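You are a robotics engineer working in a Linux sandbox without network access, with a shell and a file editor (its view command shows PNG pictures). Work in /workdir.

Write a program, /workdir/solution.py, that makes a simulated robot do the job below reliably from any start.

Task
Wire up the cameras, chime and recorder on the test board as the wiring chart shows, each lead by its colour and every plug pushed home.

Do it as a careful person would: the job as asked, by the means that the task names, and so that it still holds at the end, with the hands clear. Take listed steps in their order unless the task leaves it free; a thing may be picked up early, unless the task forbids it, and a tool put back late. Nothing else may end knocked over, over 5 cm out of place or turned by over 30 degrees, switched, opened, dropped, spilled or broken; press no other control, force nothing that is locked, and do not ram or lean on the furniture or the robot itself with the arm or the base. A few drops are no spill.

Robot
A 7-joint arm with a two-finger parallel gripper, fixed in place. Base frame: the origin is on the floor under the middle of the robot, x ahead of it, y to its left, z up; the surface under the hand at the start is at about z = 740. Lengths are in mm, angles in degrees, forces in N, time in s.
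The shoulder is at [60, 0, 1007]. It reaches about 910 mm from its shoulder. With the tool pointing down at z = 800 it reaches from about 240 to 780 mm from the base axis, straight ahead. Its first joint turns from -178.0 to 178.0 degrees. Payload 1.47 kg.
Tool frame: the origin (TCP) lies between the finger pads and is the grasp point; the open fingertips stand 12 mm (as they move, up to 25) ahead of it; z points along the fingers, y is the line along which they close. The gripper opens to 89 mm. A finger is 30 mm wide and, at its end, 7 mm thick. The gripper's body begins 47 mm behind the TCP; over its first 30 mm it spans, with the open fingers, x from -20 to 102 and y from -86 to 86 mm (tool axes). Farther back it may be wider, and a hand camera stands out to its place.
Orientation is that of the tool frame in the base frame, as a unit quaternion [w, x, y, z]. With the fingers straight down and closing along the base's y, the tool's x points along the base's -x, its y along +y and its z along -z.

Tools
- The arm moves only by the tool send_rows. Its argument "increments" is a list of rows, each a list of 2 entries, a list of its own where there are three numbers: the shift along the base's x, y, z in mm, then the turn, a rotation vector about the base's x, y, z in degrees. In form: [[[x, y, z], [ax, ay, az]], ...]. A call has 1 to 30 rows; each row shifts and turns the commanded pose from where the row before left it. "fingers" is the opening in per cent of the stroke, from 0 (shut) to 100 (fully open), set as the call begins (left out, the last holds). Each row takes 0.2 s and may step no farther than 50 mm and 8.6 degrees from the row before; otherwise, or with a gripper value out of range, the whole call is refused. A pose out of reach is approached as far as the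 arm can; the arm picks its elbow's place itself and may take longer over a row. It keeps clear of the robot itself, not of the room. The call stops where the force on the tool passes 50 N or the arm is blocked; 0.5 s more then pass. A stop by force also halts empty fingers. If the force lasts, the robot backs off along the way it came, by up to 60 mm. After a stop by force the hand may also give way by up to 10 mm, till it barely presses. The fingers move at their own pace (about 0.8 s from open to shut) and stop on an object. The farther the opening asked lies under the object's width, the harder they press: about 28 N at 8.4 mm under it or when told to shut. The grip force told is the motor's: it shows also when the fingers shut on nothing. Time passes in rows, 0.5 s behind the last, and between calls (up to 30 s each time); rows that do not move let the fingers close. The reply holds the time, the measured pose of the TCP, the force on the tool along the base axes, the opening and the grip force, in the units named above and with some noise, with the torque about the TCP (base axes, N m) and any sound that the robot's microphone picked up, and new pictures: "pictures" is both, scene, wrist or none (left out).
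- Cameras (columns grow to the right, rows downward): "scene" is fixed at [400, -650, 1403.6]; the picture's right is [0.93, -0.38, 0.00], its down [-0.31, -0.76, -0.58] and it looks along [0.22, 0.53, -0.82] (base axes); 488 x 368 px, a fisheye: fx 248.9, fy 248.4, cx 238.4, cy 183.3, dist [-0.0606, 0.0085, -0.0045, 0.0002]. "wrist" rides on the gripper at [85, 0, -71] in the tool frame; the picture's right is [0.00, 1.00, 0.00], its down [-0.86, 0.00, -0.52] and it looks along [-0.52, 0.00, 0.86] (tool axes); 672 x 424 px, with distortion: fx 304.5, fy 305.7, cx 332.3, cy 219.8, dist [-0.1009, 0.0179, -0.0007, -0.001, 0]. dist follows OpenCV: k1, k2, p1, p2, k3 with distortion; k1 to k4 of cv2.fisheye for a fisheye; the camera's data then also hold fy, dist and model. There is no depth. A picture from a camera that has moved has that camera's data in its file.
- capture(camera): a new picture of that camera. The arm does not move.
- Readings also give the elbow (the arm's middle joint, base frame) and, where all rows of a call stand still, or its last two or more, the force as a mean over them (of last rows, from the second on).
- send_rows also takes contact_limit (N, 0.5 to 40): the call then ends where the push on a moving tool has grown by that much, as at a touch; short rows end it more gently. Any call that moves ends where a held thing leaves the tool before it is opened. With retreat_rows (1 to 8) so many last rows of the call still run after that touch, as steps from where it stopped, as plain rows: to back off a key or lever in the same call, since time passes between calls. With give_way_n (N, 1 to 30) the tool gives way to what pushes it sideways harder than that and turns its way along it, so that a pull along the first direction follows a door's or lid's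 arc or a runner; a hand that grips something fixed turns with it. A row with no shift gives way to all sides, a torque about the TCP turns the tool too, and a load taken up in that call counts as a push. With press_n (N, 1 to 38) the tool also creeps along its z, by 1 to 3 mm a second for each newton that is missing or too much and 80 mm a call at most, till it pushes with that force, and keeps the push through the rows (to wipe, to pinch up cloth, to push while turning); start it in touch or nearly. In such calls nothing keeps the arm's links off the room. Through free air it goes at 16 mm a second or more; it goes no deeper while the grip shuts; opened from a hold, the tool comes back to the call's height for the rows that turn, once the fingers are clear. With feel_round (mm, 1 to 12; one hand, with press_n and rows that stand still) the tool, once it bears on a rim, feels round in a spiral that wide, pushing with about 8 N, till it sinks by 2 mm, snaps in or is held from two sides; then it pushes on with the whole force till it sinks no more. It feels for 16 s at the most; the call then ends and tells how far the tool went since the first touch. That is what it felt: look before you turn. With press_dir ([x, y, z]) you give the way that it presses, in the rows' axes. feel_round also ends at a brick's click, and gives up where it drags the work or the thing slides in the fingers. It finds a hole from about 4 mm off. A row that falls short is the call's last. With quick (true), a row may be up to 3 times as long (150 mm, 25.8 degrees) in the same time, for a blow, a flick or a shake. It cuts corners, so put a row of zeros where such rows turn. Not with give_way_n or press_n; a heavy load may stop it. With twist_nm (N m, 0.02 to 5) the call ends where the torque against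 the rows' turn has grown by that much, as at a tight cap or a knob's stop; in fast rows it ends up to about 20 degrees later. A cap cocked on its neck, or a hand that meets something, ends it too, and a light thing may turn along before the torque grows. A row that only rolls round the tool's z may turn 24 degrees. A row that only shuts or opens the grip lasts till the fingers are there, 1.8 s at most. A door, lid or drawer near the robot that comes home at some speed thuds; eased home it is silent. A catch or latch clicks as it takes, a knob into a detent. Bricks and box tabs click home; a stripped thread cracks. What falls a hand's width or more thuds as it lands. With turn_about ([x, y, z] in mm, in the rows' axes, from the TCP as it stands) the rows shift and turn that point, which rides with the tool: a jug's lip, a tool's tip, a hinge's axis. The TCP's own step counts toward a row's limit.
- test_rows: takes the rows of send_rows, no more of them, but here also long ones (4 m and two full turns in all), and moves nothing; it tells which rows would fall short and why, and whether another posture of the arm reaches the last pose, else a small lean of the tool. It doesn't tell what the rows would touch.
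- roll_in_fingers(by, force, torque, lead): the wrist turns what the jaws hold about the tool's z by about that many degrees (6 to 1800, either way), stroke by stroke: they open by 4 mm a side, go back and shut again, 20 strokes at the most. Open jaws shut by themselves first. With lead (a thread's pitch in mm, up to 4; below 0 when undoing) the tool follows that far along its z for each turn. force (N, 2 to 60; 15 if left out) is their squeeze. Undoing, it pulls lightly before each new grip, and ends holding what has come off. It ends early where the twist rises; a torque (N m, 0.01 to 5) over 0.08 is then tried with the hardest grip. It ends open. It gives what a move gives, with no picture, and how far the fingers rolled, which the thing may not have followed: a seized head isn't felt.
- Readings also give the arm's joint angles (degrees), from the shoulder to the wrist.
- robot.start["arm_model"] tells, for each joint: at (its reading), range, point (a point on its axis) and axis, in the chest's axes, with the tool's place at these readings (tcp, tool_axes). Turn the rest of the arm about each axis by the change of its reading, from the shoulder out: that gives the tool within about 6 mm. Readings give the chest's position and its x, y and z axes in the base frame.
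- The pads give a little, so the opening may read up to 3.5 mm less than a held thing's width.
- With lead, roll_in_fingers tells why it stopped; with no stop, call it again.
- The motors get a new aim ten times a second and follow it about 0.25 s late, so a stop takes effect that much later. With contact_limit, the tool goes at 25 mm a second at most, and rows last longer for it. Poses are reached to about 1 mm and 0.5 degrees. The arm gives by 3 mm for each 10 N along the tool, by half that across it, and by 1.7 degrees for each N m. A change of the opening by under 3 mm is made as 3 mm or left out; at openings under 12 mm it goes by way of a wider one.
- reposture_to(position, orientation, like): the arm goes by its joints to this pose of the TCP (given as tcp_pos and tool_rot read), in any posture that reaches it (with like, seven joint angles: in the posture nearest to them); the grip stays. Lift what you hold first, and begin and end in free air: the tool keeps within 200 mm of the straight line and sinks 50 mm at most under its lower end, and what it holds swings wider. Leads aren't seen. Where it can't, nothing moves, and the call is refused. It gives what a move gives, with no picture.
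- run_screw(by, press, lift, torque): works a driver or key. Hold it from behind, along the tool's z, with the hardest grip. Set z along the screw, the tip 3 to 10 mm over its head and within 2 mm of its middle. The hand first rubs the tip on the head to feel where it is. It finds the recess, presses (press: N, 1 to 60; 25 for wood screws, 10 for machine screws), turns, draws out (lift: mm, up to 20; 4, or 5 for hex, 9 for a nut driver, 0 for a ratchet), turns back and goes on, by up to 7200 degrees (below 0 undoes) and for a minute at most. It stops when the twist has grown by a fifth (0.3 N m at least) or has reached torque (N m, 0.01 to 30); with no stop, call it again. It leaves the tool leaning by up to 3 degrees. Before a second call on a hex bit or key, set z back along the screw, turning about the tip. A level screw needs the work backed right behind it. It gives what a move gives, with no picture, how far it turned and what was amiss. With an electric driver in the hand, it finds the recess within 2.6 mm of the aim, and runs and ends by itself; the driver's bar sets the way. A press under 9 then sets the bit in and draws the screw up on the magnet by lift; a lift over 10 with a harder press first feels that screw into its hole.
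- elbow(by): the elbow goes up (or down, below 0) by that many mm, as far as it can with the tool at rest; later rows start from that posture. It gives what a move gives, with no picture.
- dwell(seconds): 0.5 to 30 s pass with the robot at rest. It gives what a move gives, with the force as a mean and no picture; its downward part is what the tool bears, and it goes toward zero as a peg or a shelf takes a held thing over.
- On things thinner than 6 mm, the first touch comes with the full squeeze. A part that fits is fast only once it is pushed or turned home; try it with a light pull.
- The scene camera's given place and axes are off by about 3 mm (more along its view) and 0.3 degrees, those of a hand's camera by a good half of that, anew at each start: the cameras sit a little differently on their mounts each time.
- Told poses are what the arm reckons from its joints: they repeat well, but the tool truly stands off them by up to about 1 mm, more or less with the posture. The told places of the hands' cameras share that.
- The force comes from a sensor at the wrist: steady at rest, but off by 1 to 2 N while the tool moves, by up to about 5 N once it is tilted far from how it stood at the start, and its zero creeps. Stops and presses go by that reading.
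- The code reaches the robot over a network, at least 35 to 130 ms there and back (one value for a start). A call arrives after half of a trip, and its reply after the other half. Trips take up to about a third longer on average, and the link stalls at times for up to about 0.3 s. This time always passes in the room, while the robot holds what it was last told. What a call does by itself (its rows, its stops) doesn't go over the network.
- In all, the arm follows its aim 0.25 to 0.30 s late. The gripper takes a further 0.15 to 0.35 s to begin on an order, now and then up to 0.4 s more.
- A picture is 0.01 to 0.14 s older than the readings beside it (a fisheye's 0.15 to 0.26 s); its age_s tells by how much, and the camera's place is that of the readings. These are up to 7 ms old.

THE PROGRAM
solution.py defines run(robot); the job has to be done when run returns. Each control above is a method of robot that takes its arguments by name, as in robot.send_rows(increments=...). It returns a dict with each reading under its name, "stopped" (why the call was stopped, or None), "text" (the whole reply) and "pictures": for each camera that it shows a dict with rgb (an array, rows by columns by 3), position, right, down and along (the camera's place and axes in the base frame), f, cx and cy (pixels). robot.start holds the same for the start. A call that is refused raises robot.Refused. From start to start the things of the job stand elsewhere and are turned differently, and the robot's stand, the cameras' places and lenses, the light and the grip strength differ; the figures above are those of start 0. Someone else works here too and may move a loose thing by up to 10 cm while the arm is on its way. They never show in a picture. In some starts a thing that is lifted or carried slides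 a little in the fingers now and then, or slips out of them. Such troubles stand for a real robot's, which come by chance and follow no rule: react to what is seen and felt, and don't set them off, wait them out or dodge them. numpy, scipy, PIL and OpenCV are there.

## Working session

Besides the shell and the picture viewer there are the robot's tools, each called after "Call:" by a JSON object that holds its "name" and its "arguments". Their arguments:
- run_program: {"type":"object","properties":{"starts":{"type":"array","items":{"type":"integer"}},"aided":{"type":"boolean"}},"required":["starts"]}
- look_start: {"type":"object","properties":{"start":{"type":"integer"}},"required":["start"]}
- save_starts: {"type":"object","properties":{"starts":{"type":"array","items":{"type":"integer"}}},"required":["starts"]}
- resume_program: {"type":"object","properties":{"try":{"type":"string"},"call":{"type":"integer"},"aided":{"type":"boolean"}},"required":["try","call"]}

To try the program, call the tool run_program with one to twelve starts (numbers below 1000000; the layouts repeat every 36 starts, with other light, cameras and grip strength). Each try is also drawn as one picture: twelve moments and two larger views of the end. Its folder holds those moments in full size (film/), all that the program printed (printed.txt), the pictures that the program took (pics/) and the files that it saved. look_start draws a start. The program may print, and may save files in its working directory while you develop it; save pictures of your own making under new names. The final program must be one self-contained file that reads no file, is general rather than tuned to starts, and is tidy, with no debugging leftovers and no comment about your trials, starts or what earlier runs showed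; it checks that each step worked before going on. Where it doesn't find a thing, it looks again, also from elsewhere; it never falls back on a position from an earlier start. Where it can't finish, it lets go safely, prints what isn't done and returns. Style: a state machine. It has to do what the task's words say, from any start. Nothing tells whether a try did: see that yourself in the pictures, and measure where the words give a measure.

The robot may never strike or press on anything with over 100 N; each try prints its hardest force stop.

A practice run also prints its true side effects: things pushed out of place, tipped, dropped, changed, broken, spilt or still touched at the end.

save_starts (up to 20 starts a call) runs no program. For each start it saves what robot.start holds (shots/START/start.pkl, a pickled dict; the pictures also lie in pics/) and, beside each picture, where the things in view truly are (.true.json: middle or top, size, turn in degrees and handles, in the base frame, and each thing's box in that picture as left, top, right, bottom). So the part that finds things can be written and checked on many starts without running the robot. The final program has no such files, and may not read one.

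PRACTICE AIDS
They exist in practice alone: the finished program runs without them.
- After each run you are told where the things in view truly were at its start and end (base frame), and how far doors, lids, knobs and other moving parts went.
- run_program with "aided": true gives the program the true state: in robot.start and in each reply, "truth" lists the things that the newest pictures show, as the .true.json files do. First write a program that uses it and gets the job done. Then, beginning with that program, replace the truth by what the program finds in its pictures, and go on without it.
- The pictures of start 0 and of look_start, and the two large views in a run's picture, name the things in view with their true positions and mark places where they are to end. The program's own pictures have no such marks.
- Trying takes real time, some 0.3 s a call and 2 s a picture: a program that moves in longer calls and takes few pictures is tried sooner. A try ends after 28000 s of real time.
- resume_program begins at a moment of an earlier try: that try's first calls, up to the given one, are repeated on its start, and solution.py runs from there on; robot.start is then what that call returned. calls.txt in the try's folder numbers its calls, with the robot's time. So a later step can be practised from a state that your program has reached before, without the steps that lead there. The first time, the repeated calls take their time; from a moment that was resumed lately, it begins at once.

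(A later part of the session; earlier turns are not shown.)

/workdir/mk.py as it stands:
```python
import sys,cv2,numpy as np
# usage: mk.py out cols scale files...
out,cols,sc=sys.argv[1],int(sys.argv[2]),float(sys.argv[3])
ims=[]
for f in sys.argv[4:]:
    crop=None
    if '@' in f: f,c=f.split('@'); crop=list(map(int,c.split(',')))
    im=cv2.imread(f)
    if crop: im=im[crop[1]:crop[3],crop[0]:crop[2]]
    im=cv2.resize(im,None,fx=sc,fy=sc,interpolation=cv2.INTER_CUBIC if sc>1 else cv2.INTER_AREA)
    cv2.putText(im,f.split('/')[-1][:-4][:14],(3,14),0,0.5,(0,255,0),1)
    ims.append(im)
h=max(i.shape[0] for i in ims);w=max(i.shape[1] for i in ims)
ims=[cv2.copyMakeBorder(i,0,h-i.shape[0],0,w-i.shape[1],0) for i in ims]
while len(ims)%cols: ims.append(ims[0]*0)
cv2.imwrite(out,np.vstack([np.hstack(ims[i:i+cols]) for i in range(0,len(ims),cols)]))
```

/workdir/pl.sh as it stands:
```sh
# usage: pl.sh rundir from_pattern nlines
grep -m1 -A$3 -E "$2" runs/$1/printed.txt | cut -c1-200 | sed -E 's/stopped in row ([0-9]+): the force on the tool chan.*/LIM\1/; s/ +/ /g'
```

Call:
{"name": "run_program", "arguments": {"starts": [10,13,6,16], "aided": true}}

```text
start 10: the program crashed; ended at 5 s after 1 calls; force stops 0; side effects: none; picture: runs/012_start10/film.png
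truly, at the start (base frame, mm): black lead middle [288.0, 510.0, 750.0]; black usb plug middle [222.0, 606.0, 752.0], turned 44.0 degrees; black small usb plug middle [194.0, 578.0, 752.0], turned 44.0 degrees; white lead middle [231.0, 454.0, 750.0]; white usb plug middle [165.0, 550.0, 752.0], turned 44.0 degrees; red lead middle [434.0, 302.0, 750.0]; red usb plug middle [368.0, 399.0, 752.0], turned 44.0 degrees; red round plug middle [339.0, 371.0, 753.0], turned 44.0 degrees; blue lead middle [636.0, 152.0, 751.0]; blue network plug middle [569.0, 249.0, 754.0], turned 44.0 degrees; blue network plug middle [540.0, 221.0, 754.0], turned 44.0 degrees; yellow lead middle [579.0, 96.0, 751.0]; yellow network plug middle [512.0, 194.0, 754.0], turned 44.0 degrees; yellow network plug middle [483.0, 166.0, 754.0], turned 44.0 degrees
truly, at the end (base frame, mm): black lead middle [288.0, 510.0, 750.0]; black usb plug middle [222.0, 606.0, 752.0], turned 44.0 degrees; black small usb plug middle [194.0, 578.0, 752.0], turned 44.0 degrees; white lead middle [231.0, 454.0, 750.0]; white usb plug middle [165.0, 550.0, 752.0], turned 44.0 degrees; white small usb plug middle [137.0, 522.0, 752.0], turned 44.0 degrees; red lead middle [434.0, 302.0, 750.0]; red usb plug middle [368.0, 399.0, 752.0], turned 44.0 degrees; red round plug middle [339.0, 371.0, 753.0], turned 44.0 degrees; blue lead middle [636.0, 152.0, 751.0]; blue network plug middle [569.0, 249.0, 754.0], turned 44.0 degrees; blue network plug middle [540.0, 221.0, 754.0], turned 44.0 degrees; yellow lead middle [579.0, 96.0, 751.0]; yellow network plug middle [512.0, 194.0, 754.0], turned 44.0 degrees; yellow network plug middle [483.0, 166.0, 754.0], turned 44.0 degrees; test board middle [465.0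, 378.0, 799.0], turned -46.0 degrees
#1 t5  F[462.1, 285.9, 369.7] A[31.7, 31.0, 0.4] w0.0 f[0, 0, 0] j[123, -7, 49, 9] PIC
Traceback (most recent call last):
  File "solution.py", line 503, in run
    try: job.run()
         ~~~~~~~^^
  File "solution.py", line 386, in run
    board=find_board(arm.view());print('board',board.origin,board.yaw);arm.board=board
                                               ^^^^^^^^^^^^
AttributeError: 'NoneType' object has no attribute 'origin'

start 13: the program ran to its end; ended at 354 s after 195 calls; force stops 0; side effects: none; picture: runs/012_start13/film.png
truly, at the start (base frame, mm): black lead middle [305.0, 582.0, 750.0]; black usb plug middle [241.0, 679.0, 752.0], turned 43.0 degrees; black small usb plug middle [212.0, 651.0, 752.0], turned 43.0 degrees; white lead middle [247.0, 527.0, 750.0]; white usb plug middle [182.0, 624.0, 752.0], turned 43.0 degrees; white small usb plug middle [154.0, 596.0, 752.0], turned 43.0 degrees; red lead middle [447.0, 373.0, 750.0]; red usb plug middle [383.0, 470.0, 752.0], turned 43.0 degrees; red round plug middle [354.0, 442.0, 753.0], turned 43.0 degrees; blue lead middle [647.0, 219.0, 751.0]; blue network plug middle [582.0, 317.0, 754.0], turned 43.0 degrees; blue network plug middle [553.0, 290.0, 754.0], turned 43.0 degrees; yellow lead middle [589.0, 164.0, 751.0]; yellow network plug middle [523.0, 263.0, 754.0], turned 43.0 degrees; yellow network plug middle [494.0, 235.0, 754.0], turned 43.0 degrees; test board middle [480.0, 447.0, 799.0], turned -47.0 degrees
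truly, at the end (base frame, mm): black lead middle [337.0, 555.0, 764.0]; black usb plug middle [483.0, 539.0, 786.0], turned -45.0 degrees; black small usb plug middle [311.0, 710.0, 786.0], turned -45.0 degrees; white lead middle [346.0, 520.0, 766.0]; white usb plug middle [457.0, 566.0, 786.0], turned -45.0 degrees; white small usb plug middle [386.0, 636.0, 785.0], turned -44.0 degrees; red lead middle [512.0, 399.0, 765.0]; red usb plug middle [509.0, 513.0, 786.0], turned -45.0 degrees; red round plug middle [562.0, 452.0, 784.0], turned -46.0 degrees; blue lead middle [621.0, 269.0, 765.0]; blue network plug middle [761.0, 266.0, 786.0], turned -45.0 degrees; blue network plug middle [602.0, 424.0, 786.0], turned -44.0 degrees; yellow lead middle [589.0, 273.0, 765.0]; yellow network plug middle [692.0, 324.0, 785.0], turned -45.0 degrees; yellow network plug middle [634.0, 393.0, 786.0], turned -45.0 degrees; test board middle [496.0, 456.0, 799.0], turned -45.0 degrees
A[180.1, 12.3, 0.2] w26.8 f[0, 0, 0] j[104, -4, 55, -114] PIC
truth [ 161.89 -198.22   11.46] 44.0 90
BA [538.68 500.64 742.54] -44.99833393616097 [ 0.5  -1.54 -0.42  0.09 -0.07 -0.06] [ 0.03 -0.03  0.07] [0.25 0.35 0.38]
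#179 t329  F[169.8, -197.7, 26.3] A[178.8, 12.3, -0.2] w26.8 f[0, 0, 0] j[112, -4, 46, -108] PIC
truth [ 161.89 -198.22   11.46] 44.0 90
#180 t330  F[169.6, -198.1, 14.2] A[178.8, 12.3, -0.2] w27.1 f[0, 0, 0] j[113, -4, 44, -108]
#181 t331  F[169.6, -197.8, 8.6] A[178.8, 12.3, -0.2] w27.1 f[0, 0, 1] j[113, -5, 44, -108] stopped in row 4: the force on the tool changed by as much as was aske
touch above floor 0.8148362729389831
#182 t332  F[170.1, -197.9, 9.5] A[178.8, 12.3, -0.2] w26.8 f[0, 0, 0] j[113, -5, 44, -108]
#183 t334  F[170.1, -197.9, 9.5] A[178.8, 12.3, -0.2] w13.9 f[0, 0, 0] j[113, -5, 44, -108] PIC
  in hand [ 8.88  0.23 -1.92] -1 89
rise 0.8648362729389607 goal [143.08 -17.7   41.05]
#184 t335  F[169.8, -198.2, 54.5] A[179.1, 11.8, 0.3] w13.9 f[0, 0, 0] j[111, -3, 50, -109] PIC
  in hand [ 8.66  0.54 -0.97] 0 91
#185 t339  F[143.2, -95.3, 51.5] A[90.2, 12.0, -0.0] w13.9 f[0, 0, 0] j[107, -2, 32, -12] PIC
  in hand [ 8.78  0.31 -0.95] 1 91
#186 t340  F[143.4, -35.4, 41.0] A[90.2, 11.9, 0.0] w13.9 f[0, 0, 0] j[90, -4, 38, -10]
#187 t342  F[143.0, -30.4, 41.2] A[90.2, 11.7, 0.1] w13.9 f[0, 0, 1] j[88, -4, 39, -10] stopped in row 4: the force on the tool changed by as much as was aske
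depth 0.3 off [-0.12  0.13]
#188 t342  F[143.1, -34.4, 39.8] A[89.8, 12.3, -0.1] w13.9 f[0, 0, 0] j[90, -4, 37, -10]
#189 t344  F[143.2, -31.1, 39.2] A[89.8, 11.9, -0.1] w13.9 f[0, 0, 0] j[89, -4, 38, -10] stopped in row 4: the force on the tool changed by as much as was aske
depth -0.4 off [ 0.13 -1.86]
#190 t345  F[143.7, -33.9, 42.4] A[89.7, 12.5, 0.2] w13.9 f[0, 0, 0] j[91, -3, 37, -10]
#191 t346  F[142.9, -29.3, 42.2] A[89.8, 12.1, 0.2] w13.9 f[0, -1, 0] j[89, -3, 38, -10] stopped in row 4: the force on the tool changed by as much as was aske
depth 1.4 off [-0.14  1.16]
#192 t348  F[143.0, -17.9, 42.4] A[89.9, 11.9, 0.0] w13.9 f[0, -3, 1] j[84, -4, 41, -9] heard: snap stopped in row 8: the force on the tool changed by as much as was aske
short by 0.2 : snap off [-0.07  1.35]
#193 t350  F[143.2, -16.8, 42.7] A[89.9, 12.3, -0.1] w26.8 f[0, 0, 0] j[85, -4, 40, -9]
#194 t351  F[143.0, -88.0, 75.0] A[89.9, 12.4, -0.0] w27.1 f[0, 0, 0] j[105, -2, 35, -11] PIC
#195 t354  F[-0.3, -113.1, 300.3] A[90.1, 31.0, 0.2] w27.1 f[0, -1, 0] j[118, 1, 35, 1] PIC

start 6: the program ran to its end; ended at 365 s after 190 calls; force stops 0; side effects: none; picture: runs/012_start6/film.png
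truly, at the start (base frame, mm): black lead middle [338.0, 467.0, 750.0]; white lead middle [282.0, 410.0, 750.0]; red lead middle [488.0, 262.0, 750.0]; red usb plug middle [421.0, 357.0, 752.0], turned 45.0 degrees; red round plug middle [392.0, 329.0, 753.0], turned 45.0 degrees; blue lead middle [693.0, 115.0, 751.0]; blue network plug middle [624.0, 211.0, 754.0], turned 45.0 degrees; blue network plug middle [596.0, 183.0, 754.0], turned 45.0 degrees; yellow lead middle [637.0, 58.0, 751.0]; yellow network plug middle [568.0, 155.0, 754.0], turned 45.0 degrees; yellow network plug middle [540.0, 126.0, 754.0], turned 45.0 degrees
truly, at the end (base frame, mm): black lead middle [372.0, 448.0, 764.0]; black usb plug middle [519.0, 433.0, 786.0], turned -45.0 degrees; black small usb plug middle [347.0, 604.0, 786.0], turned -45.0 degrees; white lead middle [382.0, 413.0, 766.0]; white usb plug middle [493.0, 459.0, 786.0], turned -45.0 degrees; white small usb plug middle [422.0, 529.0, 786.0], turned -45.0 degrees; red lead middle [548.0, 293.0, 766.0]; red usb plug middle [545.0, 406.0, 786.0], turned -45.0 degrees; red round plug middle [598.0, 346.0, 785.0], turned -48.0 degrees; blue lead middle [659.0, 162.0, 765.0]; blue network plug middle [797.0, 159.0, 786.0], turned -45.0 degrees; blue network plug middle [638.0, 317.0, 786.0], turned -44.0 degrees; yellow lead middle [630.0, 166.0, 765.0]; yellow network plug middle [733.0, 222.0, 785.0], turned -45.0 degrees; yellow network plug middle [670.0, 286.0, 786.0], turned -45.0 degrees; test board middle [532.0, 350.0, 799.0], turned -45.0 degrees
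ed in row 6: the force on the tool changed by as much as was aske
short by 3.5  off [ 0.22 -1.3 ]
#174 t336  F[233.5, -17.5, 36.0] A[90.3, 11.3, 0.3] w14.0 f[1, 6, -3] j[75, 18, 48, -39] heard: snap stopped in row 6: the force on the tool changed by as much as was aske
short by -0.1 : snap off [ 0.28 -1.48]
#175 t338  F[233.5, -17.5, 36.0] A[90.3, 11.3, 0.3] w26.9 f[0, 0, 0] j[75, 18, 48, -39]
#176 t340  F[232.7, -91.0, 76.3] A[89.5, 12.4, -0.3] w26.9 f[0, 0, 0] j[97, 18, 42, -43] PIC
===== yellow recorder CAM B
#177 t344  F[227.8, -196.4, 60.9] A[179.9, 12.3, -0.2] w26.9 f[-1, 0, 0] j[99, 9, 60, -134] PIC
truth [ 165.6  -198.31    5.5 ] 43.0 90
BA [575.17 394.32 748.5 ] -45.00843825371128 [ 1.83  1.29  0.21 -0.15  0.12  0.02] [ 0.03  0.16 -0.08] [0.18 0.51 0.98]
#178 t345  F[173.3, -199.8, 20.4] A[178.2, 12.3, -0.1] w26.9 f[0, 0, 0] j[111, 11, 50, -130] PIC
truth [ 165.6  -198.31    5.5 ] 43.0 90
#179 t346  F[173.6, -199.3, 9.3] A[178.2, 12.3, -0.2] w26.9 f[0, 0, 0] j[111, 11, 48, -130]
#180 t348  F[173.4, -199.7, 3.0] A[178.2, 12.3, -0.1] w27.1 f[0, 0, 1] j[111, 11, 47, -130] stopped in row 4: the force on the tool changed by as much as was aske
touch above floor 0.5134972149028303
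#181 t348  F[173.3, -199.6, 3.9] A[178.2, 12.3, -0.2] w26.9 f[0, 0, 0] j[111, 11, 48, -130]
#182 t350  F[173.2, -199.6, 3.8] A[177.7, 12.3, -0.3] w14.0 f[0, 0, 0] j[111, 11, 47, -130] PIC
  in hand [ 7.62 -0.43 -1.73] 0 90
rise 0.46178365775197694 goal [143.08 -17.52  35.3 ]
#183 t352  F[173.8, -199.0, 48.9] A[177.6, 11.9, 0.2] w14.0 f[0, 0, 0] j[110, 10, 53, -128] PIC
  in hand [ 8.22  0.32 -1.56] 0 90
#184 t355  F[142.7, -95.5, 44.9] A[90.1, 12.0, 0.1] w14.0 f[-1, 0, 0] j[110, 15, 33, -35] PIC
  in hand [ 8.17 -0.42 -1.55] 0 90
#185 t356  F[143.3, -34.3, 34.5] A[90.2, 12.0, 0.1] w14.0 f[0, 0, -1] j[95, 16, 38, -33]
#186 t358  F[143.5, -29.0, 35.7] A[90.1, 12.0, 0.1] w14.0 f[-1, 0, 0] j[94, 16, 38, -32] stopped in row 4: the force on the tool changed by as much as was aske
depth 1.5 off [0.44 0.44]
#187 t360  F[143.5, -17.7, 36.0] A[89.7, 11.7, 0.3] w14.0 f[-1, -2, 1] j[90, 15, 40, -31] heard: snap stopped in row 8: the force on the tool changed by as much as was aske
short by 0.2 : snap off [0.4  0.72]
#188 t362  F[143.1, -16.5, 35.0] A[89.7, 11.7, 0.3] w26.9 f[0, 0, 0] j[90, 15, 40, -31]
#189 t363  F[143.1, -88.5, 74.4] A[90.3, 12.3, -0.0] w26.9 f[0, 0, 0] j[108, 15, 37, -35] PIC
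#190 t365  F[-0.4, -112.8, 299.3] A[90.0, 31.2, -0.2] w26.9 f[-1, 0, 0] j[126, 8, 37, -16] PIC

start 16: the program ran to its end; ended at 344 s after 183 calls; force stops 0; side effects: none; picture: runs/012_start16/film.png
truly, at the start (base frame, mm): black lead middle [262.0, 618.0, 750.0]; white lead middle [203.0, 563.0, 750.0]; red lead middle [404.0, 408.0, 750.0]; red usb plug middle [340.0, 506.0, 752.0], turned 43.0 degrees; red round plug middle [311.0, 478.0, 753.0], turned 43.0 degrees; blue lead middle [603.0, 254.0, 751.0]; blue network plug middle [538.0, 353.0, 754.0], turned 43.0 degrees; blue network plug middle [509.0, 325.0, 754.0], turned 43.0 degrees; yellow lead middle [545.0, 199.0, 751.0]; yellow network plug middle [480.0, 298.0, 754.0], turned 43.0 degrees; yellow network plug middle [451.0, 271.0, 754.0], turned 43.0 degrees; test board middle [436.0, 483.0, 799.0], turned -47.0 degrees
truly, at the end (base frame, mm): black lead middle [298.0, 591.0, 756.0]; black usb plug middle [443.0, 579.0, 786.0], turned -45.0 degrees; black small usb plug middle [261.0, 754.0, 752.0], turned -29.0 degrees; white lead middle [304.0, 560.0, 766.0]; white usb plug middle [417.0, 605.0, 786.0], turned -45.0 degrees; white small usb plug middle [345.0, 674.0, 786.0], turned -45.0 degrees; red lead middle [473.0, 440.0, 766.0]; red usb plug middle [469.0, 553.0, 786.0], turned -45.0 degrees; red round plug middle [526.0, 496.0, 786.0], turned -46.0 degrees; blue lead middle [594.0, 284.0, 758.0]; blue network plug middle [721.0, 305.0, 786.0], turned -46.0 degrees; blue network plug middle [558.0, 440.0, 754.0], turned -5.0 degrees; yellow lead middle [552.0, 314.0, 764.0]; yellow network plug middle [656.0, 368.0, 785.0], turned -46.0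 degrees; yellow network plug middle [593.0, 432.0, 786.0], turned -46.0 degrees; test board middle [456.0, 496.0, 799.0], turned -45.0 degrees
truly, parts that move: light switch rocker turns from -7 (shut) to 7 (open) degrees: 7 at the start, 7 to 7 on the way, 7 at the end
 force on the tool changed by as much as was aske
short by -10.8 : snap off [ 1.2  -2.61]
#166 t312  F[234.3, -6.9, 37.2] A[89.7, 11.5, 0.1] w26.6 f[0, 0, 0] j[82, 5, 42, -15]
#167 t314  F[231.5, -90.1, 77.2] A[90.3, 12.6, 0.1] w27.4 f[0, 0, 0] j[107, 6, 35, -19] PIC
===== yellow recorder CAM B
#168 t317  F[226.3, -196.5, 61.9] A[180.4, 12.4, -0.2] w26.6 f[0, 0, 0] j[114, 6, 50, -114] PIC
truth [ 169.88 -190.01    7.58] 42.0 90
BA [493.83 538.03 746.42] -46.48631658214318 [-0.16  2.32 -0.49 -0.02 -0.16 -0.09] [0.15 0.29 0.06] [0.36 0.96 1.55]
#169 t318  F[177.5, -191.7, 23.3] A[178.5, 12.0, -0.2] w26.6 f[0, 0, 0] j[119, 5, 42, -107] PIC
truth [ 169.88 -190.01    7.58] 42.0 90
#170 t319  F[177.4, -191.4, 10.8] A[178.4, 12.1, -0.0] w26.6 f[0, 0, 0] j[119, 5, 40, -107]
#171 t321  F[177.2, -190.9, 4.2] A[178.5, 12.1, 0.1] w27.4 f[0, 0, 0] j[118, 4, 40, -107] stopped in row 4: the force on the tool changed by as much as was aske
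touch above floor 0.0441059137630031
#172 t322  F[177.2, -191.3, 5.5] A[178.4, 12.1, -0.0] w26.6 f[0, 0, 0] j[119, 4, 40, -107]
#173 t324  F[177.2, -191.2, 5.6] A[178.4, 12.1, -0.0] w14.0 f[0, -1, 2] j[119, 4, 40, -107] PIC
  in hand [ 7.28 -0.47 -1.95] 1 91
rise 1.0442053522404198 goal [143.2  -17.38  37.61]
#174 t326  F[177.2, -192.1, 49.7] A[178.4, 12.1, -0.0] w14.0 f[0, 0, 0] j[118, 6, 46, -107] PIC
  in hand [ 7.33  0.52 -1.85] 0 91
#175 t329  F[142.7, -95.9, 46.6] A[90.3, 12.1, -0.0] w14.0 f[0, 0, 0] j[112, 2, 30, -7] PIC
  in hand [ 8.49  0.54 -2.94] 0 91
#176 t331  F[142.6, -34.7, 37.7] A[90.3, 12.1, -0.0] w14.0 f[0, 0, 0] j[96, 1, 35, -6]
#177 t332  F[142.7, -22.4, 36.7] A[90.2, 12.1, -0.0] w14.0 f[0, 0, 0] j[92, 1, 36, -6]
depth 8.0 off [-0.45 -0.88]
#178 t334  F[142.9, -21.9, 36.2] A[90.6, 11.7, 0.2] w14.0 f[0, -2, 0] j[92, 1, 37, -6] stopped in row 5: the force on the tool changed by as much as was aske
short by 4.5  off [-0.25 -1.42]
#179 t335  F[142.7, -21.2, 36.5] A[90.3, 11.4, 0.4] w14.4 f[0, -2, 0] j[91, 1, 38, -6] stopped in row 5: the force on the tool changed by as much as was aske
short by 3.8  off [-0.46 -1.14]
#180 t338  F[144.8, -6.2, 35.0] A[90.3, 10.6, -0.2] w14.0 f[0, -23, 6] j[84, 0, 42, -5] heard: snap
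short by -11.2 : snap off [ 1.64 -2.61]
#181 t340  F[145.0, -6.3, 35.1] A[90.5, 10.5, -0.3] w26.6 f[0, -1, 0] j[85, 0, 42, -5]
#182 t342  F[141.3, -78.6, 77.6] A[89.7, 13.5, 0.2] w26.6 f[0, 0, 0] j[109, 1, 33, -6] PIC
#183 t344  F[-0.2, -113.8, 300.3] A[90.0, 31.1, 0.2] w26.6 f[0, 0, 0] j[117, -8, 37, 16] PIC
```

```bash
cd /workdir; for s in 13 6 16; do echo "######## $s"; grep -E "^(=====|depth|short|touch|LOST|board|\[\[| \[|\[)" runs/012_start$s/printed.txt | sed -E 's/touch above floor (.{4}).*/T\1/; s/ +/ /g; s/short by/sh/; s/depth/d/' | tr '\n' '|' | sed 's/=====/\n/g'; echo; grep BA runs/012_start$s/printed.txt | sed -n '1p;$p'; done
```

```text
######## 13
board [523.35 488.21 748. ] -46.91047932546731|board [538.26 498.62 748. ] -44.88215272246585|[0, 1, 2]|[3, 4, 5, 6]|[7, 8, 9]|[7, 8, 9]|[3, 4, 5, 6]|[0, 1]|[[-206.66 -41.58 4.68]| [ -53.83 -58.27 4.78]| [ 320.13 -58.02 5.23]]|
 red usb charger C|T0.77|d 0.6 off [-0.39 -0.1 ]|d 0.3 off [ 0.64 -0.49]|d 0.5 off [ 0.35 -0.16]|d 3.3 off [-0.18 -0.42]|sh -0.5 : snap off [-0.04 -0.18]|
 red round recorder DC|T1.01|d 3.5 off [-0.19 -0.07]|sh 3.0 off [-0.25 -4.16]|sh -2.6 off [-0.02 -8.29]|sh -2.9 off [-0.12 -8.6 ]|
 black usb charger B|T0.84|d 2.6 off [-0.09 0.24]|sh 0.1 : snap off [-0.42 0.02]|
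 black small peephole camera|T1.19|d 0.7 off [-1.05 0.03]|d -1.1 off [ 0.72 -0.42]|d -0.5 off [ 0.12 -0.27]|d 0.8 off [0.1 0.06]|d 0.8 off [-0.98 0.32]|sh -3.2 : snap off [-0.47 -0.61]|
 white usb charger A|T0.88|d -0.0 off [0. 0.09]|d 0.7 off [-0.42 -0.31]|d 3.4 off [ 0.08 -0.31]|sh -0.1 : snap off [-0.39 0.22]|
 white small chime|T1.04|d 1.6 off [-0.35 -0.54]|sh -0.5 : snap off [-0.38 -1.28]|
 blue bullet camera|T0.59|d 1.6 off [-0.05 0.61]|sh 0.1 : snap off [0.53 0.58]|
 blue recorder CAM A|T0.69|d 6.6 off [-0.12 0.12]|sh 0.0 : snap off [-0.06 0.57]|
 yellow turret camera|T3.47|d 1.0 off [ 0.4 -0.34]|d 1.2 off [ 0.11 -1.04]|d 0.9 off [-0.37 0.18]|d 1.0 off [ 0.97 -0.31]|d 1.0 off [-0.5 0.36]|sh 5.9 off [ 0.11 -3.38]|sh 5.5 off [-0.08 -3.5 ]|sh 4.5 off [ 0.18 -3.76]|
 yellow recorder CAM B|T0.81|d 0.3 off [-0.12 0.13]|d -0.4 off [ 0.13 -1.86]|d 1.4 off [-0.14 1.16]|sh 0.2 : snap off [-0.07 1.35]|
BA [538.67 500.66 742.59] -44.97799146407119 [ 0.6  -1.64 -0.52  0.06 -0.08 -0.09] [0.16 0.22 0.24]
BA [538.68 500.64 742.54] -44.99833393616097 [ 0.5  -1.54 -0.42  0.09 -0.07 -0.06] [ 0.03 -0.03  0.07] [0.25 0.35 0.38]
######## 6
board [562.07 387.1 748. ] -44.90615334340373|board [574.33 399.07 748. ] -45.111011697851|[0, 1, 2]|[3, 4, 5, 6]|[7, 8, 9]|[7, 8, 9]|[3, 4, 5, 6]|[0, 1]|[[-209.39 -42.03 -0.11]| [ -52.98 -54.66 -0.46]| [ 318.75 -41.34 -0.21]]|
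 red usb charger C|T0.41|d 0.7 off [0.23 0.61]|d 0.9 off [-0.34 -1. ]|d -0.7 off [-0.15 -0.39]|d 1.6 off [0.64 0.66]|sh -0.3 : snap off [0.32 0.82]|
 red round recorder DC|T0.49|d 3.2 off [0.21 0.12]|sh 4.1 off [ 0.32 -2.26]|sh 3.1 off [-0.04 -2.95]|sh 2.9 off [ 0.17 -2.95]|
 black usb charger B|T0.38|d 0.3 off [-0.07 0.06]|d 0.1 off [ 0.23 -0.24]|d 2.5 off [0.17 0.04]|sh 0.4 : snap off [-0.04 0.32]|
 black small peephole camera|T0.26|d 0.3 off [-0.65 -0.17]|d 0.4 off [-0.12 -0.19]|d 0.6 off [0.12 0.12]|d 0.5 off [0.57 0.11]|d 0.1 off [-0.91 -0.09]|sh -0.5 : snap off [-0.59 -0.29]|
 white usb charger A|T0.28|d 2.4 off [-0.14 0.17]|sh 0.4 : snap off [-0.17 0.34]|
 white small chime|T0.28|d -0.8 off [-0.42 0.33]|d -2.0 off [ 0.31 -0.13]|d -0.2 off [-0.56 -0.08]|d -0.7 off [ 0.98 -0.18]|d -0.1 off [-0.41 0.23]|sh -1.2 : snap off [-0.19 -0.99]|
 blue bullet camera|T0.48|d 5.0 off [0.15 0.17]|sh -0.1 : snap off [0.38 0.41]|
 blue recorder CAM A|T0.34|d 2.1 off [0.74 0.12]|sh -0.7 : snap off [0.48 0.21]|
 yellow turret camera|T2.70|d 4.1 off [ 0.42 -1.66]|sh 3.5 off [ 0.22 -1.3 ]|sh -0.1 : snap off [ 0.28 -1.48]|
 yellow recorder CAM B|T0.51|d 1.5 off [0.44 0.44]|sh 0.2 : snap off [0.4 0.72]|
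BA [575.1  394.35 748.32] -45.009866249210994 [ 1.79  1.19  0.39 -0.17  0.13 -0.01] [0.1  0.18 0.19]
BA [575.17 394.32 748.5 ] -45.00843825371128 [ 1.83  1.29  0.21 -0.15  0.12  0.02] [ 0.03  0.16 -0.08] [0.18 0.51 0.98]
######## 16
board [481.04 526.07 748. ] -46.95180538771795|board [495.2 539.32 748. ] -46.83531874866284|[0, 1, 2]|[3, 4, 5, 6]|[7, 8, 9]|[7, 8, 9]|[3, 4, 5, 6]|[0, 1]|[[-205.25 -42.15 1.31]| [ -49.75 -57.53 1.29]| [ 323.28 -45.57 1.51]]|
 red usb charger C|T1.22|d -0.6 off [ 0.2 -0.49]|d 2.1 off [ 0.52 -0.57]|sh 0.8 : snap off [ 0.4 -0.76]|
 red round recorder DC|T1.30|d 4.0 off [ 0.35 -0.53]|sh -1.4 : snap off [ 0.89 -2.03]|
 black usb charger B|T0.54|d 3.5 off [ 0.19 -0.83]|sh -1.8 : snap off [ 0.24 -0.66]|
 black small peephole camera|T-0.7|d 0.4 off [-0.58 -0.8 ]|d 0.4 off [ 0.11 -0.01]|d 0.6 off [0.48 0.55]|d 0.4 off [ 0.83 -0.1 ]|d 0.4 off [-1.43 -0.51]|sh -3.7 off [-0.28 2.6 ]|sh -3.7 off [0.36 3.14]|sh -3.8 off [0.63 3.27]|
 white usb charger A|T-0.0|d 2.4 off [ 0.78 -0.99]|sh -0.8 : snap off [ 0.39 -1.24]|
 white small chime|T0.21|d 1.1 off [-0.61 -0.74]|d -0.1 off [ 0.83 -0.75]|d 1.5 off [-0.23 -0.05]|sh -0.7 : snap off [ 0.74 -0.77]|
 blue bullet camera|T-0.1|d 5.2 off [ 0.45 -1.83]|sh -14.1 : snap off [ 2.57 -1.76]|
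 blue recorder CAM A|T0.18|d 7.4 off [ 0.19 -0.98]|sh 5.2 off [ 0.4 -0.44]|sh 3.8 off [ 0.62 -0.32]|sh 2.9 off [ 0.85 -4.53]|
 yellow turret camera|T3.52|d 8.1 off [-0.51 -1.09]|sh -10.8 : snap off [ 1.2 -2.61]|
 yellow recorder CAM B|T0.04|d 8.0 off [-0.45 -0.88]|sh 4.5 off [-0.25 -1.42]|sh 3.8 off [-0.46 -1.14]|sh -11.2 : snap off [ 1.64 -2.61]|
BA [493.91 538.4  744.8 ] -46.471543861196466 [ 0.51  1.81  0.5   0.   -0.29 -0.19] [0.22 0.66 0.76]
BA [493.83 538.03 746.42] -46.48631658214318 [-0.16  2.32 -0.49 -0.02 -0.16 -0.09] [0.15 0.29 0.06] [0.36 0.96 1.55]
```

```bash
cd /workdir
sh pl.sh 012_start13 "===== red round" 27 | tail -16; sh pl.sh 012_start6 "===== red round" 27 | tail -16;  sh pl.sh 012_start16 "^#3 " 15; sh pl.sh 012_start16 "===== black small" 40 | grep -v "^d\|LIM4" | tail -21
```

```text
rise 0.9659665219241607 goal [ 51.16 -17.61 41.54]
#50 t98 F[-76.9, -156.6, 53.8] A[179.1, 11.8, 0.0] w10.8 f[0, 0, 0] j[112, 2, 43, -86] PIC
 in hand [ 5.06 -0.01 -1.57] 0 91
#51 t101 F[51.0, -95.7, 51.6] A[90.2, 11.9, -0.1] w10.8 f[0, 0, 0] j[111, 2, 31, -6] PIC
 in hand [ 5.59 -0.01 -1.76] 0 91
#52 t103 F[51.2, -31.3, 42.1] A[90.3, 11.8, -0.1] w10.8 f[0, 0, 0] j[93, 2, 37, -5]
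#53 t105 F[51.0, -23.6, 41.5] A[90.3, 11.4, -0.0] w10.8 f[0, 1, -1] j[90, 2, 38, -5] LIM4
depth 3.5 off [-0.19 -0.07]
#54 t106 F[50.9, -20.6, 37.4] A[90.3, 10.3, -0.1] w10.8 f[0, 1, 0] j[87, 2, 40, -5] LIM6
short by 3.0 off [-0.25 -4.16]
#55 t108 F[51.1, -15.0, 33.2] A[90.4, 8.5, 0.1] w10.8 f[1, 5, -3] j[83, 1, 44, -4] LIM7
short by -2.6 off [-0.02 -8.29]
#56 t110 F[51.0, -14.7, 32.9] A[90.2, 6.6, -0.0] w10.8 f[0, -5, 2] j[79, 1, 48, -4] LIM6
short by -2.9 off [-0.12 -8.6 ]
#57 t112 F[51.1, -14.8, 32.9] A[90.2, 6.6, -0.0] w26.4 f[0, -1, 0] j[79, 1, 48, -4]
#58 t114 F[50.5, -87.9, 74.3] A[90.3, 12.1, 0.1] w26.4 f[0, 0, 0] j[108, 2, 34, -5] PIC
rise 0.6466634212643156 goal [ 50.93 -17.71 35.93]
#50 t101 F[-76.8, -158.7, 48.9] A[180.2, 12.1, 0.0] w10.8 f[0, 0, 0] j[123, 13, 43, -106] PIC
 in hand [ 5.74 -0.6 -1.65] 0 90
#51 t104 F[50.8, -94.5, 46.4] A[90.2, 12.1, -0.2] w10.8 f[-1, 0, 0] j[118, 12, 28, -24] PIC
 in hand [ 5.15 0.3 -1.14] 0 90
#52 t106 F[50.4, -30.4, 36.5] A[90.3, 12.1, -0.2] w10.8 f[-1, 0, 0] j[103, 13, 33, -22]
#53 t107 F[51.1, -24.0, 36.0] A[90.2, 11.9, -0.1] w10.8 f[0, 2, -2] j[101, 12, 34, -22] LIM4
depth 3.2 off [0.21 0.12]
#54 t109 F[51.3, -21.8, 33.7] A[90.0, 11.0, 0.2] w10.8 f[0, 1, -3] j[99, 12, 36, -21] LIM6
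short by 4.1 off [ 0.32 -2.26]
#55 t111 F[50.9, -20.8, 33.0] A[90.1, 11.2, 0.3] w10.8 f[0, 0, -4] j[99, 12, 36, -22] LIM6
short by 3.1 off [-0.04 -2.95]
#56 t113 F[51.1, -20.6, 33.0] A[90.0, 10.0, 0.3] w10.8 f[0, -1, -2] j[97, 12, 38, -21] LIM6
short by 2.9 off [ 0.17 -2.95]
#57 t114 F[51.0, -20.5, 33.1] A[90.0, 10.0, 0.3] w26.9 f[0, 0, 0] j[97, 12, 38, -21]
#58 t116 F[50.5, -88.1, 75.0] A[89.9, 12.3, -0.1] w26.9 f[0, 0, -1] j[116, 11, 33, -22] PIC
#3 t13 F[-49.9, -39.4, 11.3] A[90.0, 12.1, -0.1] w0.0 f[0, 0, 0] j[98, 11, 32, 8]
#4 t14 F[-49.5, -40.1, 0.7] A[90.1, 12.1, -0.1] w0.0 f[0, 0, 0] j[98, 11, 31, 8] LIM6
#5 t15 F[-49.9, -28.7, 17.9] A[90.0, 12.1, -0.1] w0.0 f[0, 0, 0] j[95, 10, 34, 8]
#6 t18 F[-50.7, -0.5, 17.2] A[90.1, 11.3, -0.1] w0.0 f[0, -3, 2] j[85, 10, 40, 8] LIM9
#7 t19 F[-49.8, -35.2, 68.0] A[89.9, 12.7, 0.3] w0.0 f[0, 0, 0] j[97, 8, 38, 9]
#8 t22 F[323.2, -38.4, 11.6] A[89.9, 12.5, 0.0] w0.0 f[0, 0, 0] j[86, 20, 39, -33]
#9 t24 F[323.4, -38.9, 0.9] A[89.9, 12.3, -0.0] w0.0 f[0, 0, 0] j[86, 20, 38, -33] LIM6
#10 t25 F[323.0, -27.7, 17.6] A[89.9, 11.8, 0.0] w0.0 f[0, 0, 0] j[82, 19, 42, -31]
#11 t27 F[323.9, -11.8, 16.9] A[89.8, 11.4, 0.1] w0.0 f[0, 0, 0] j[76, 18, 45, -30] LIM6
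#12 t28 F[322.9, -46.8, 67.9] A[90.3, 12.6, 0.1] w0.0 f[0, 0, 0] j[88, 17, 43, -32]
#13 t32 F[-206.0, -40.2, 11.9] A[90.3, 12.4, 0.0] w0.0 f[0, 0, 0] j[76, 4, 43, 26]
#14 t34 F[-205.1, -39.9, 0.7] A[90.3, 12.4, 0.0] w0.0 f[0, 0, 0] j[76, 6, 42, 24] LIM6
#15 t35 F[-204.4, -28.5, 18.4] A[89.8, 12.0, -0.0] w0.0 f[0, 0, 0] j[71, 6, 46, 24]
#16 t37 F[-204.3, -12.2, 17.6] A[89.7, 11.6, -0.3] w0.0 f[0, -1, 0] j[63, 6, 50, 24] LIM6
#17 t39 F[-204.5, -46.5, 68.1] A[89.9, 12.2, 0.3] w0.0 f[0, 0, 0] j[77, 5, 48, 25]
#18 t41 F[0.8, -93.2, 330.8] A[90.1, 31.2, 0.3] w0.0 f[0, 0, 0] j[110, -9, 42, 16] PIC
touch above floor -0.7052528177839044
#75 t140 F[-262.1, -119.1, 6.0] A[170.5, 18.1, 0.2] w26.6 f[0, 0, 0] j[90, -5, 36, -53]
#76 t142 F[-262.2, -119.2, 6.1] A[170.5, 18.1, 0.2] w13.0 f[0, 0, 0] j[90, -5, 36, -53] PIC
 in hand [ 4.79 -0.11 1.54] 0 90
rise 0.8499999999999321 goal [-308.07 -17.21 40.85]
#77 t144 F[-261.8, -119.2, 51.1] A[170.5, 17.7, 0.0] w13.0 f[0, 0, 0] j[90, -4, 40, -52] PIC
 in hand [4.62 0.66 1.58] 0 89
#78 t147 F[-308.8, -94.6, 51.3] A[90.1, 18.1, -0.2] w13.3 f[0, 0, 0] j[79, -7, 41, 43] PIC
 in hand [ 5.36 -0.54 -0.26] 0 90
#79 t149 F[-308.3, -28.3, 40.5] A[90.1, 18.1, -0.2] w13.3 f[0, 0, 0] j[54, -5, 50, 38]
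#81 t151 F[-306.9, -27.9, 41.1] A[90.0, 18.2, -0.2] w13.0 f[0, 0, 0] j[54, -5, 50, 38]
#83 t153 F[-307.2, -27.3, 41.8] A[90.0, 18.3, 0.1] w13.0 f[0, 0, 0] j[55, -5, 50, 38]
#85 t156 F[-307.1, -27.4, 41.1] A[90.0, 18.2, 0.2] w13.0 f[0, 0, 0] j[55, -5, 50, 38]
#87 t158 F[-308.5, -26.9, 41.6] A[90.1, 18.6, -0.4] w13.0 f[0, 0, 0] j[54, -6, 50, 38]
#89 t176 F[-307.4, -17.3, 39.8] A[89.8, 17.5, 0.4] w13.3 f[3, -8, -4] j[46, -5, 54, 37] the tool went since the first touch: [6.3, 2.2, -0.8]
#90 t178 F[-308.4, -13.5, 43.4] A[89.3, 17.0, 0.2] w13.7 f[1, -3, 1] j[41, -5, 57, 37] LIM5
short by -3.7 off [-0.28 2.6 ]
#91 t179 F[-307.7, -13.5, 44.0] A[89.4, 15.7, 0.0] w13.3 f[2, -7, 2] j[33, -4, 62, 36] out of reach, approached as far as the arm can: row 4 (row 4: the arm stopped in row 4: the force on the tool c
short by -3.7 off [0.36 3.14]
#92 t181 F[-307.4, -13.4, 44.1] A[89.3, 15.1, -0.1] w13.3 f[4, -15, 4] j[26, -4, 66, 36] out of reach, approached as far as the arm can: row 3 (row 3: the arm 
short by -3.8 off [0.63 3.27]
```

```bash
cd /workdir; sed -E 's/ +/ /g; s/ w [0-9.]+ [0-9.]+//; s/ \[\] / /; s/stopped in row ([0-9]+): the force[^]]*/LIM\1/; s/MF \[0. 0. 0.\]//' runs/009_start0/printed.txt | grep -A60 "=== V 1" | grep -v "^pull\|blue net\|^pre" | cut -c1-170 | head -32;  grep -A14 "=== V 6" runs/009_start0/printed.txt | sed -E 's/ +/ /g; s/ w [0-9.]+ [0-9.]+//; s/ \[\] / /'| cut -c1-170
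```

```text
=== V 1
enter t 42.1 F [322.9 44.3 35.65] x [0. 0.98 0.21] tq [ 0.05 -0.05 -0.01] ['LIM3] 
push t 44.5 F [323.33 55.57 35.81] x [0. 0.98 0.2 ] tq [ 0.1 -0. -0.01] ['heard: snap', 'LIM8] 
after t 45.5 F [323.33 55.57 35.81] x [0. 0.98 0.2 ] tq [ 0.06 0.01 -0.01] MF [-0.45 -2.02 -0.1 ]
=== V 2
enter t 51.2 F [323.49 42.33 36. ] x [0. 0.98 0.2 ] tq [ 0.09 -0.04 0.01] ['LIM4] 
push t 53.6 F [323.62 55.6 36.59] x [0. 0.98 0.18] tq [-0.15 0.18 0.16] ['heard: snap'] 
after t 54.7 F [323.6 55.55 36.58] x [0. 0.98 0.17] tq [-0.16 0.22 0.16] MF [ -6.1 -19.72 2.83]
=== V 3
enter t 63.0 F [323.65 40.44 36.01] x [0. 0.98 0.2 ] tq [-0. -0.03 0. ] ['LIM3] 
push t 65.3 F [324.77 55.66 36.23] x [0.01 0.98 0.18] tq [-0.14 0.03 0.03] 
after t 66.3 F [324.78 55.7 36.24] x [0.01 0.98 0.19] tq [-0.16 -0.01 0.03] MF [ -1.49 -14.71 2.47]
=== V 4
enter t 73.3 F [322.57 41.29 35.93] x [0. 0.98 0.21] tq [-0.03 0. -0.01] ['LIM4] 
push t 75.9 F [323.77 55.57 36.62] x [0.01 0.98 0.18] tq [-0.28 0.05 0.08] MF [ -2.25 -15.82 1.57]
after t 77.0 F [323.77 55.57 36.62] x [0.01 0.98 0.18] tq [-0.25 0.04 0.08] MF [ -4.39 -23.48 4.69]
=== V 5
enter t 85.4 F [322. 42.17 36.2 ] x [-0. 0.98 0.2 ] tq [-0.03 0.06 0. ] ['LIM4] 
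push t 88.7 F [323.19 55.82 35.93] x [0. 0.98 0.2 ] tq [-0.04 -0.05 0. ] ['the tool went since the first touch: [9.6, 8.0, -0.2]', 'stopped in row 3: it sank and bears ag
after t 89.7 F [323.2 55.87 35.84] x [0. 0.98 0.21] tq [ 0.04 -0.04 -0.01] MF [-0.64 -2.09 -0.89]
=== V 6
enter t 95.1 F [323.21 37.09 35.32] x [-0. 0.98 0.2 ] tq [0.05 0.06 0.08] ['LIM3] 
step t 96.3 F [323.17 37.15 35.2 ] x [-0. 0.98 0.2 ] tq [0.08 0.09 0.12] MF [-3.54 -5.04 1.64]
step t 97.6 F [323.28 37.05 35.48] x [0. 0.98 0.19] tq [-0.02 0.05 0.08] MF [-3.57 -8.46 1.92]
step t 98.8 F [322.69 40.71 36.09] x [0. 0.98 0.2 ] tq [0.05 0.04 0.08] MF [-2.61 -6.37 1.53]
step t 100.1 F [322.67 41.33 36.19] x [0. 0.98 0.2 ] tq [-0.04 0.02 0.07] MF [-2.32 -7.22 1.47]
step t 101.3 F [322.82 43.59 36.39] x [0. 0.98 0.2 ] tq [0. 0.01 0.06] MF [-2.03 -7.07 0.74]
step t 102.6 F [322.79 44.07 36.37] x [0. 0.98 0.19] tq [-0.06 0.03 0.06] MF [-2.53 -9.54 1.61]
step t 103.8 F [322.74 46.11 36.47] x [0. 0.98 0.19] tq [-0.03 0.09 0.06] MF [-1.3 -9.61 1.78]
step t 105.1 F [323.06 47.46 36.25] x [0. 0.98 0.19] tq [-0.08 0.06 0.06] MF [-1.2 -9.35 0.99]
after t 106.2 F [323.06 47.46 36.25] x [0. 0.98 0.19] tq [-0.06 0.02 0.05] MF [-1.22 -9.24 1. ]
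=== V 6
pre t 93.9 F [323.22 36.67 35.43] x [0. 0.98 0.2 ] tq [0.13 0.06 0.07] ['heard: pop'] MF [-1.66 -0.57 -0.31]
enter t 95.1 F [323.21 37.09 35.32] x [-0. 0.98 0.2 ] tq [0.05 0.06 0.08] ['stopped in row 3: the force on the tool changed by as much a'] MF [0. 0. 0.]
step t 96.3 F [323.17 37.15 35.2 ] x [-0. 0.98 0.2 ] tq [0.08 0.09 0.12] MF [-3.54 -5.04 1.64]
step t 97.6 F [323.28 37.05 35.48] x [0. 0.98 0.19] tq [-0.02 0.05 0.08] MF [-3.57 -8.46 1.92]
step t 98.8 F [322.69 40.71 36.09] x [0. 0.98 0.2 ] tq [0.05 0.04 0.08] MF [-2.61 -6.37 1.53]
step t 100.1 F [322.67 41.33 36.19] x [0. 0.98 0.2 ] tq [-0.04 0.02 0.07] MF [-2.32 -7.22 1.47]
step t 101.3 F [322.82 43.59 36.39] x [0. 0.98 0.2 ] tq [0. 0.01 0.06] MF [-2.03 -7.07 0.74]
step t 102.6 F [322.79 44.07 36.37] x [0. 0.98 0.19] tq [-0.06 0.03 0.06] MF [-2.53 -9.54 1.61]
step t 103.8 F [322.74 46.11 36.47] x [0. 0.98 0.19] tq [-0.03 0.09 0.06] MF [-1.3 -9.61 1.78]
step t 105.1 F [323.06 47.46 36.25] x [0. 0.98 0.19] tq [-0.08 0.06 0.06] MF [-1.2 -9.35 0.99]
after t 106.2 F [323.06 47.46 36.25] x [0. 0.98 0.19] tq [-0.06 0.02 0.05] MF [-1.22 -9.24 1. ]
 blue network plug [217.47 -46.77 6. ] {'size': [14.0, 12.0, 45.0], 'yaw': 27.0, 'tilt': 90, 'foot_top_z': [748.0, 760.0]}
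```

```bash
cd /workdir
python mk.py tmp/a.png 2 1 runs/012_start10/pics/001_wrist.png runs/012_start13/pics/001_wrist.png $(ls runs/012_start6/pics/*wrist.png | sed -n '2,3p')
```

```text
(no output)
```

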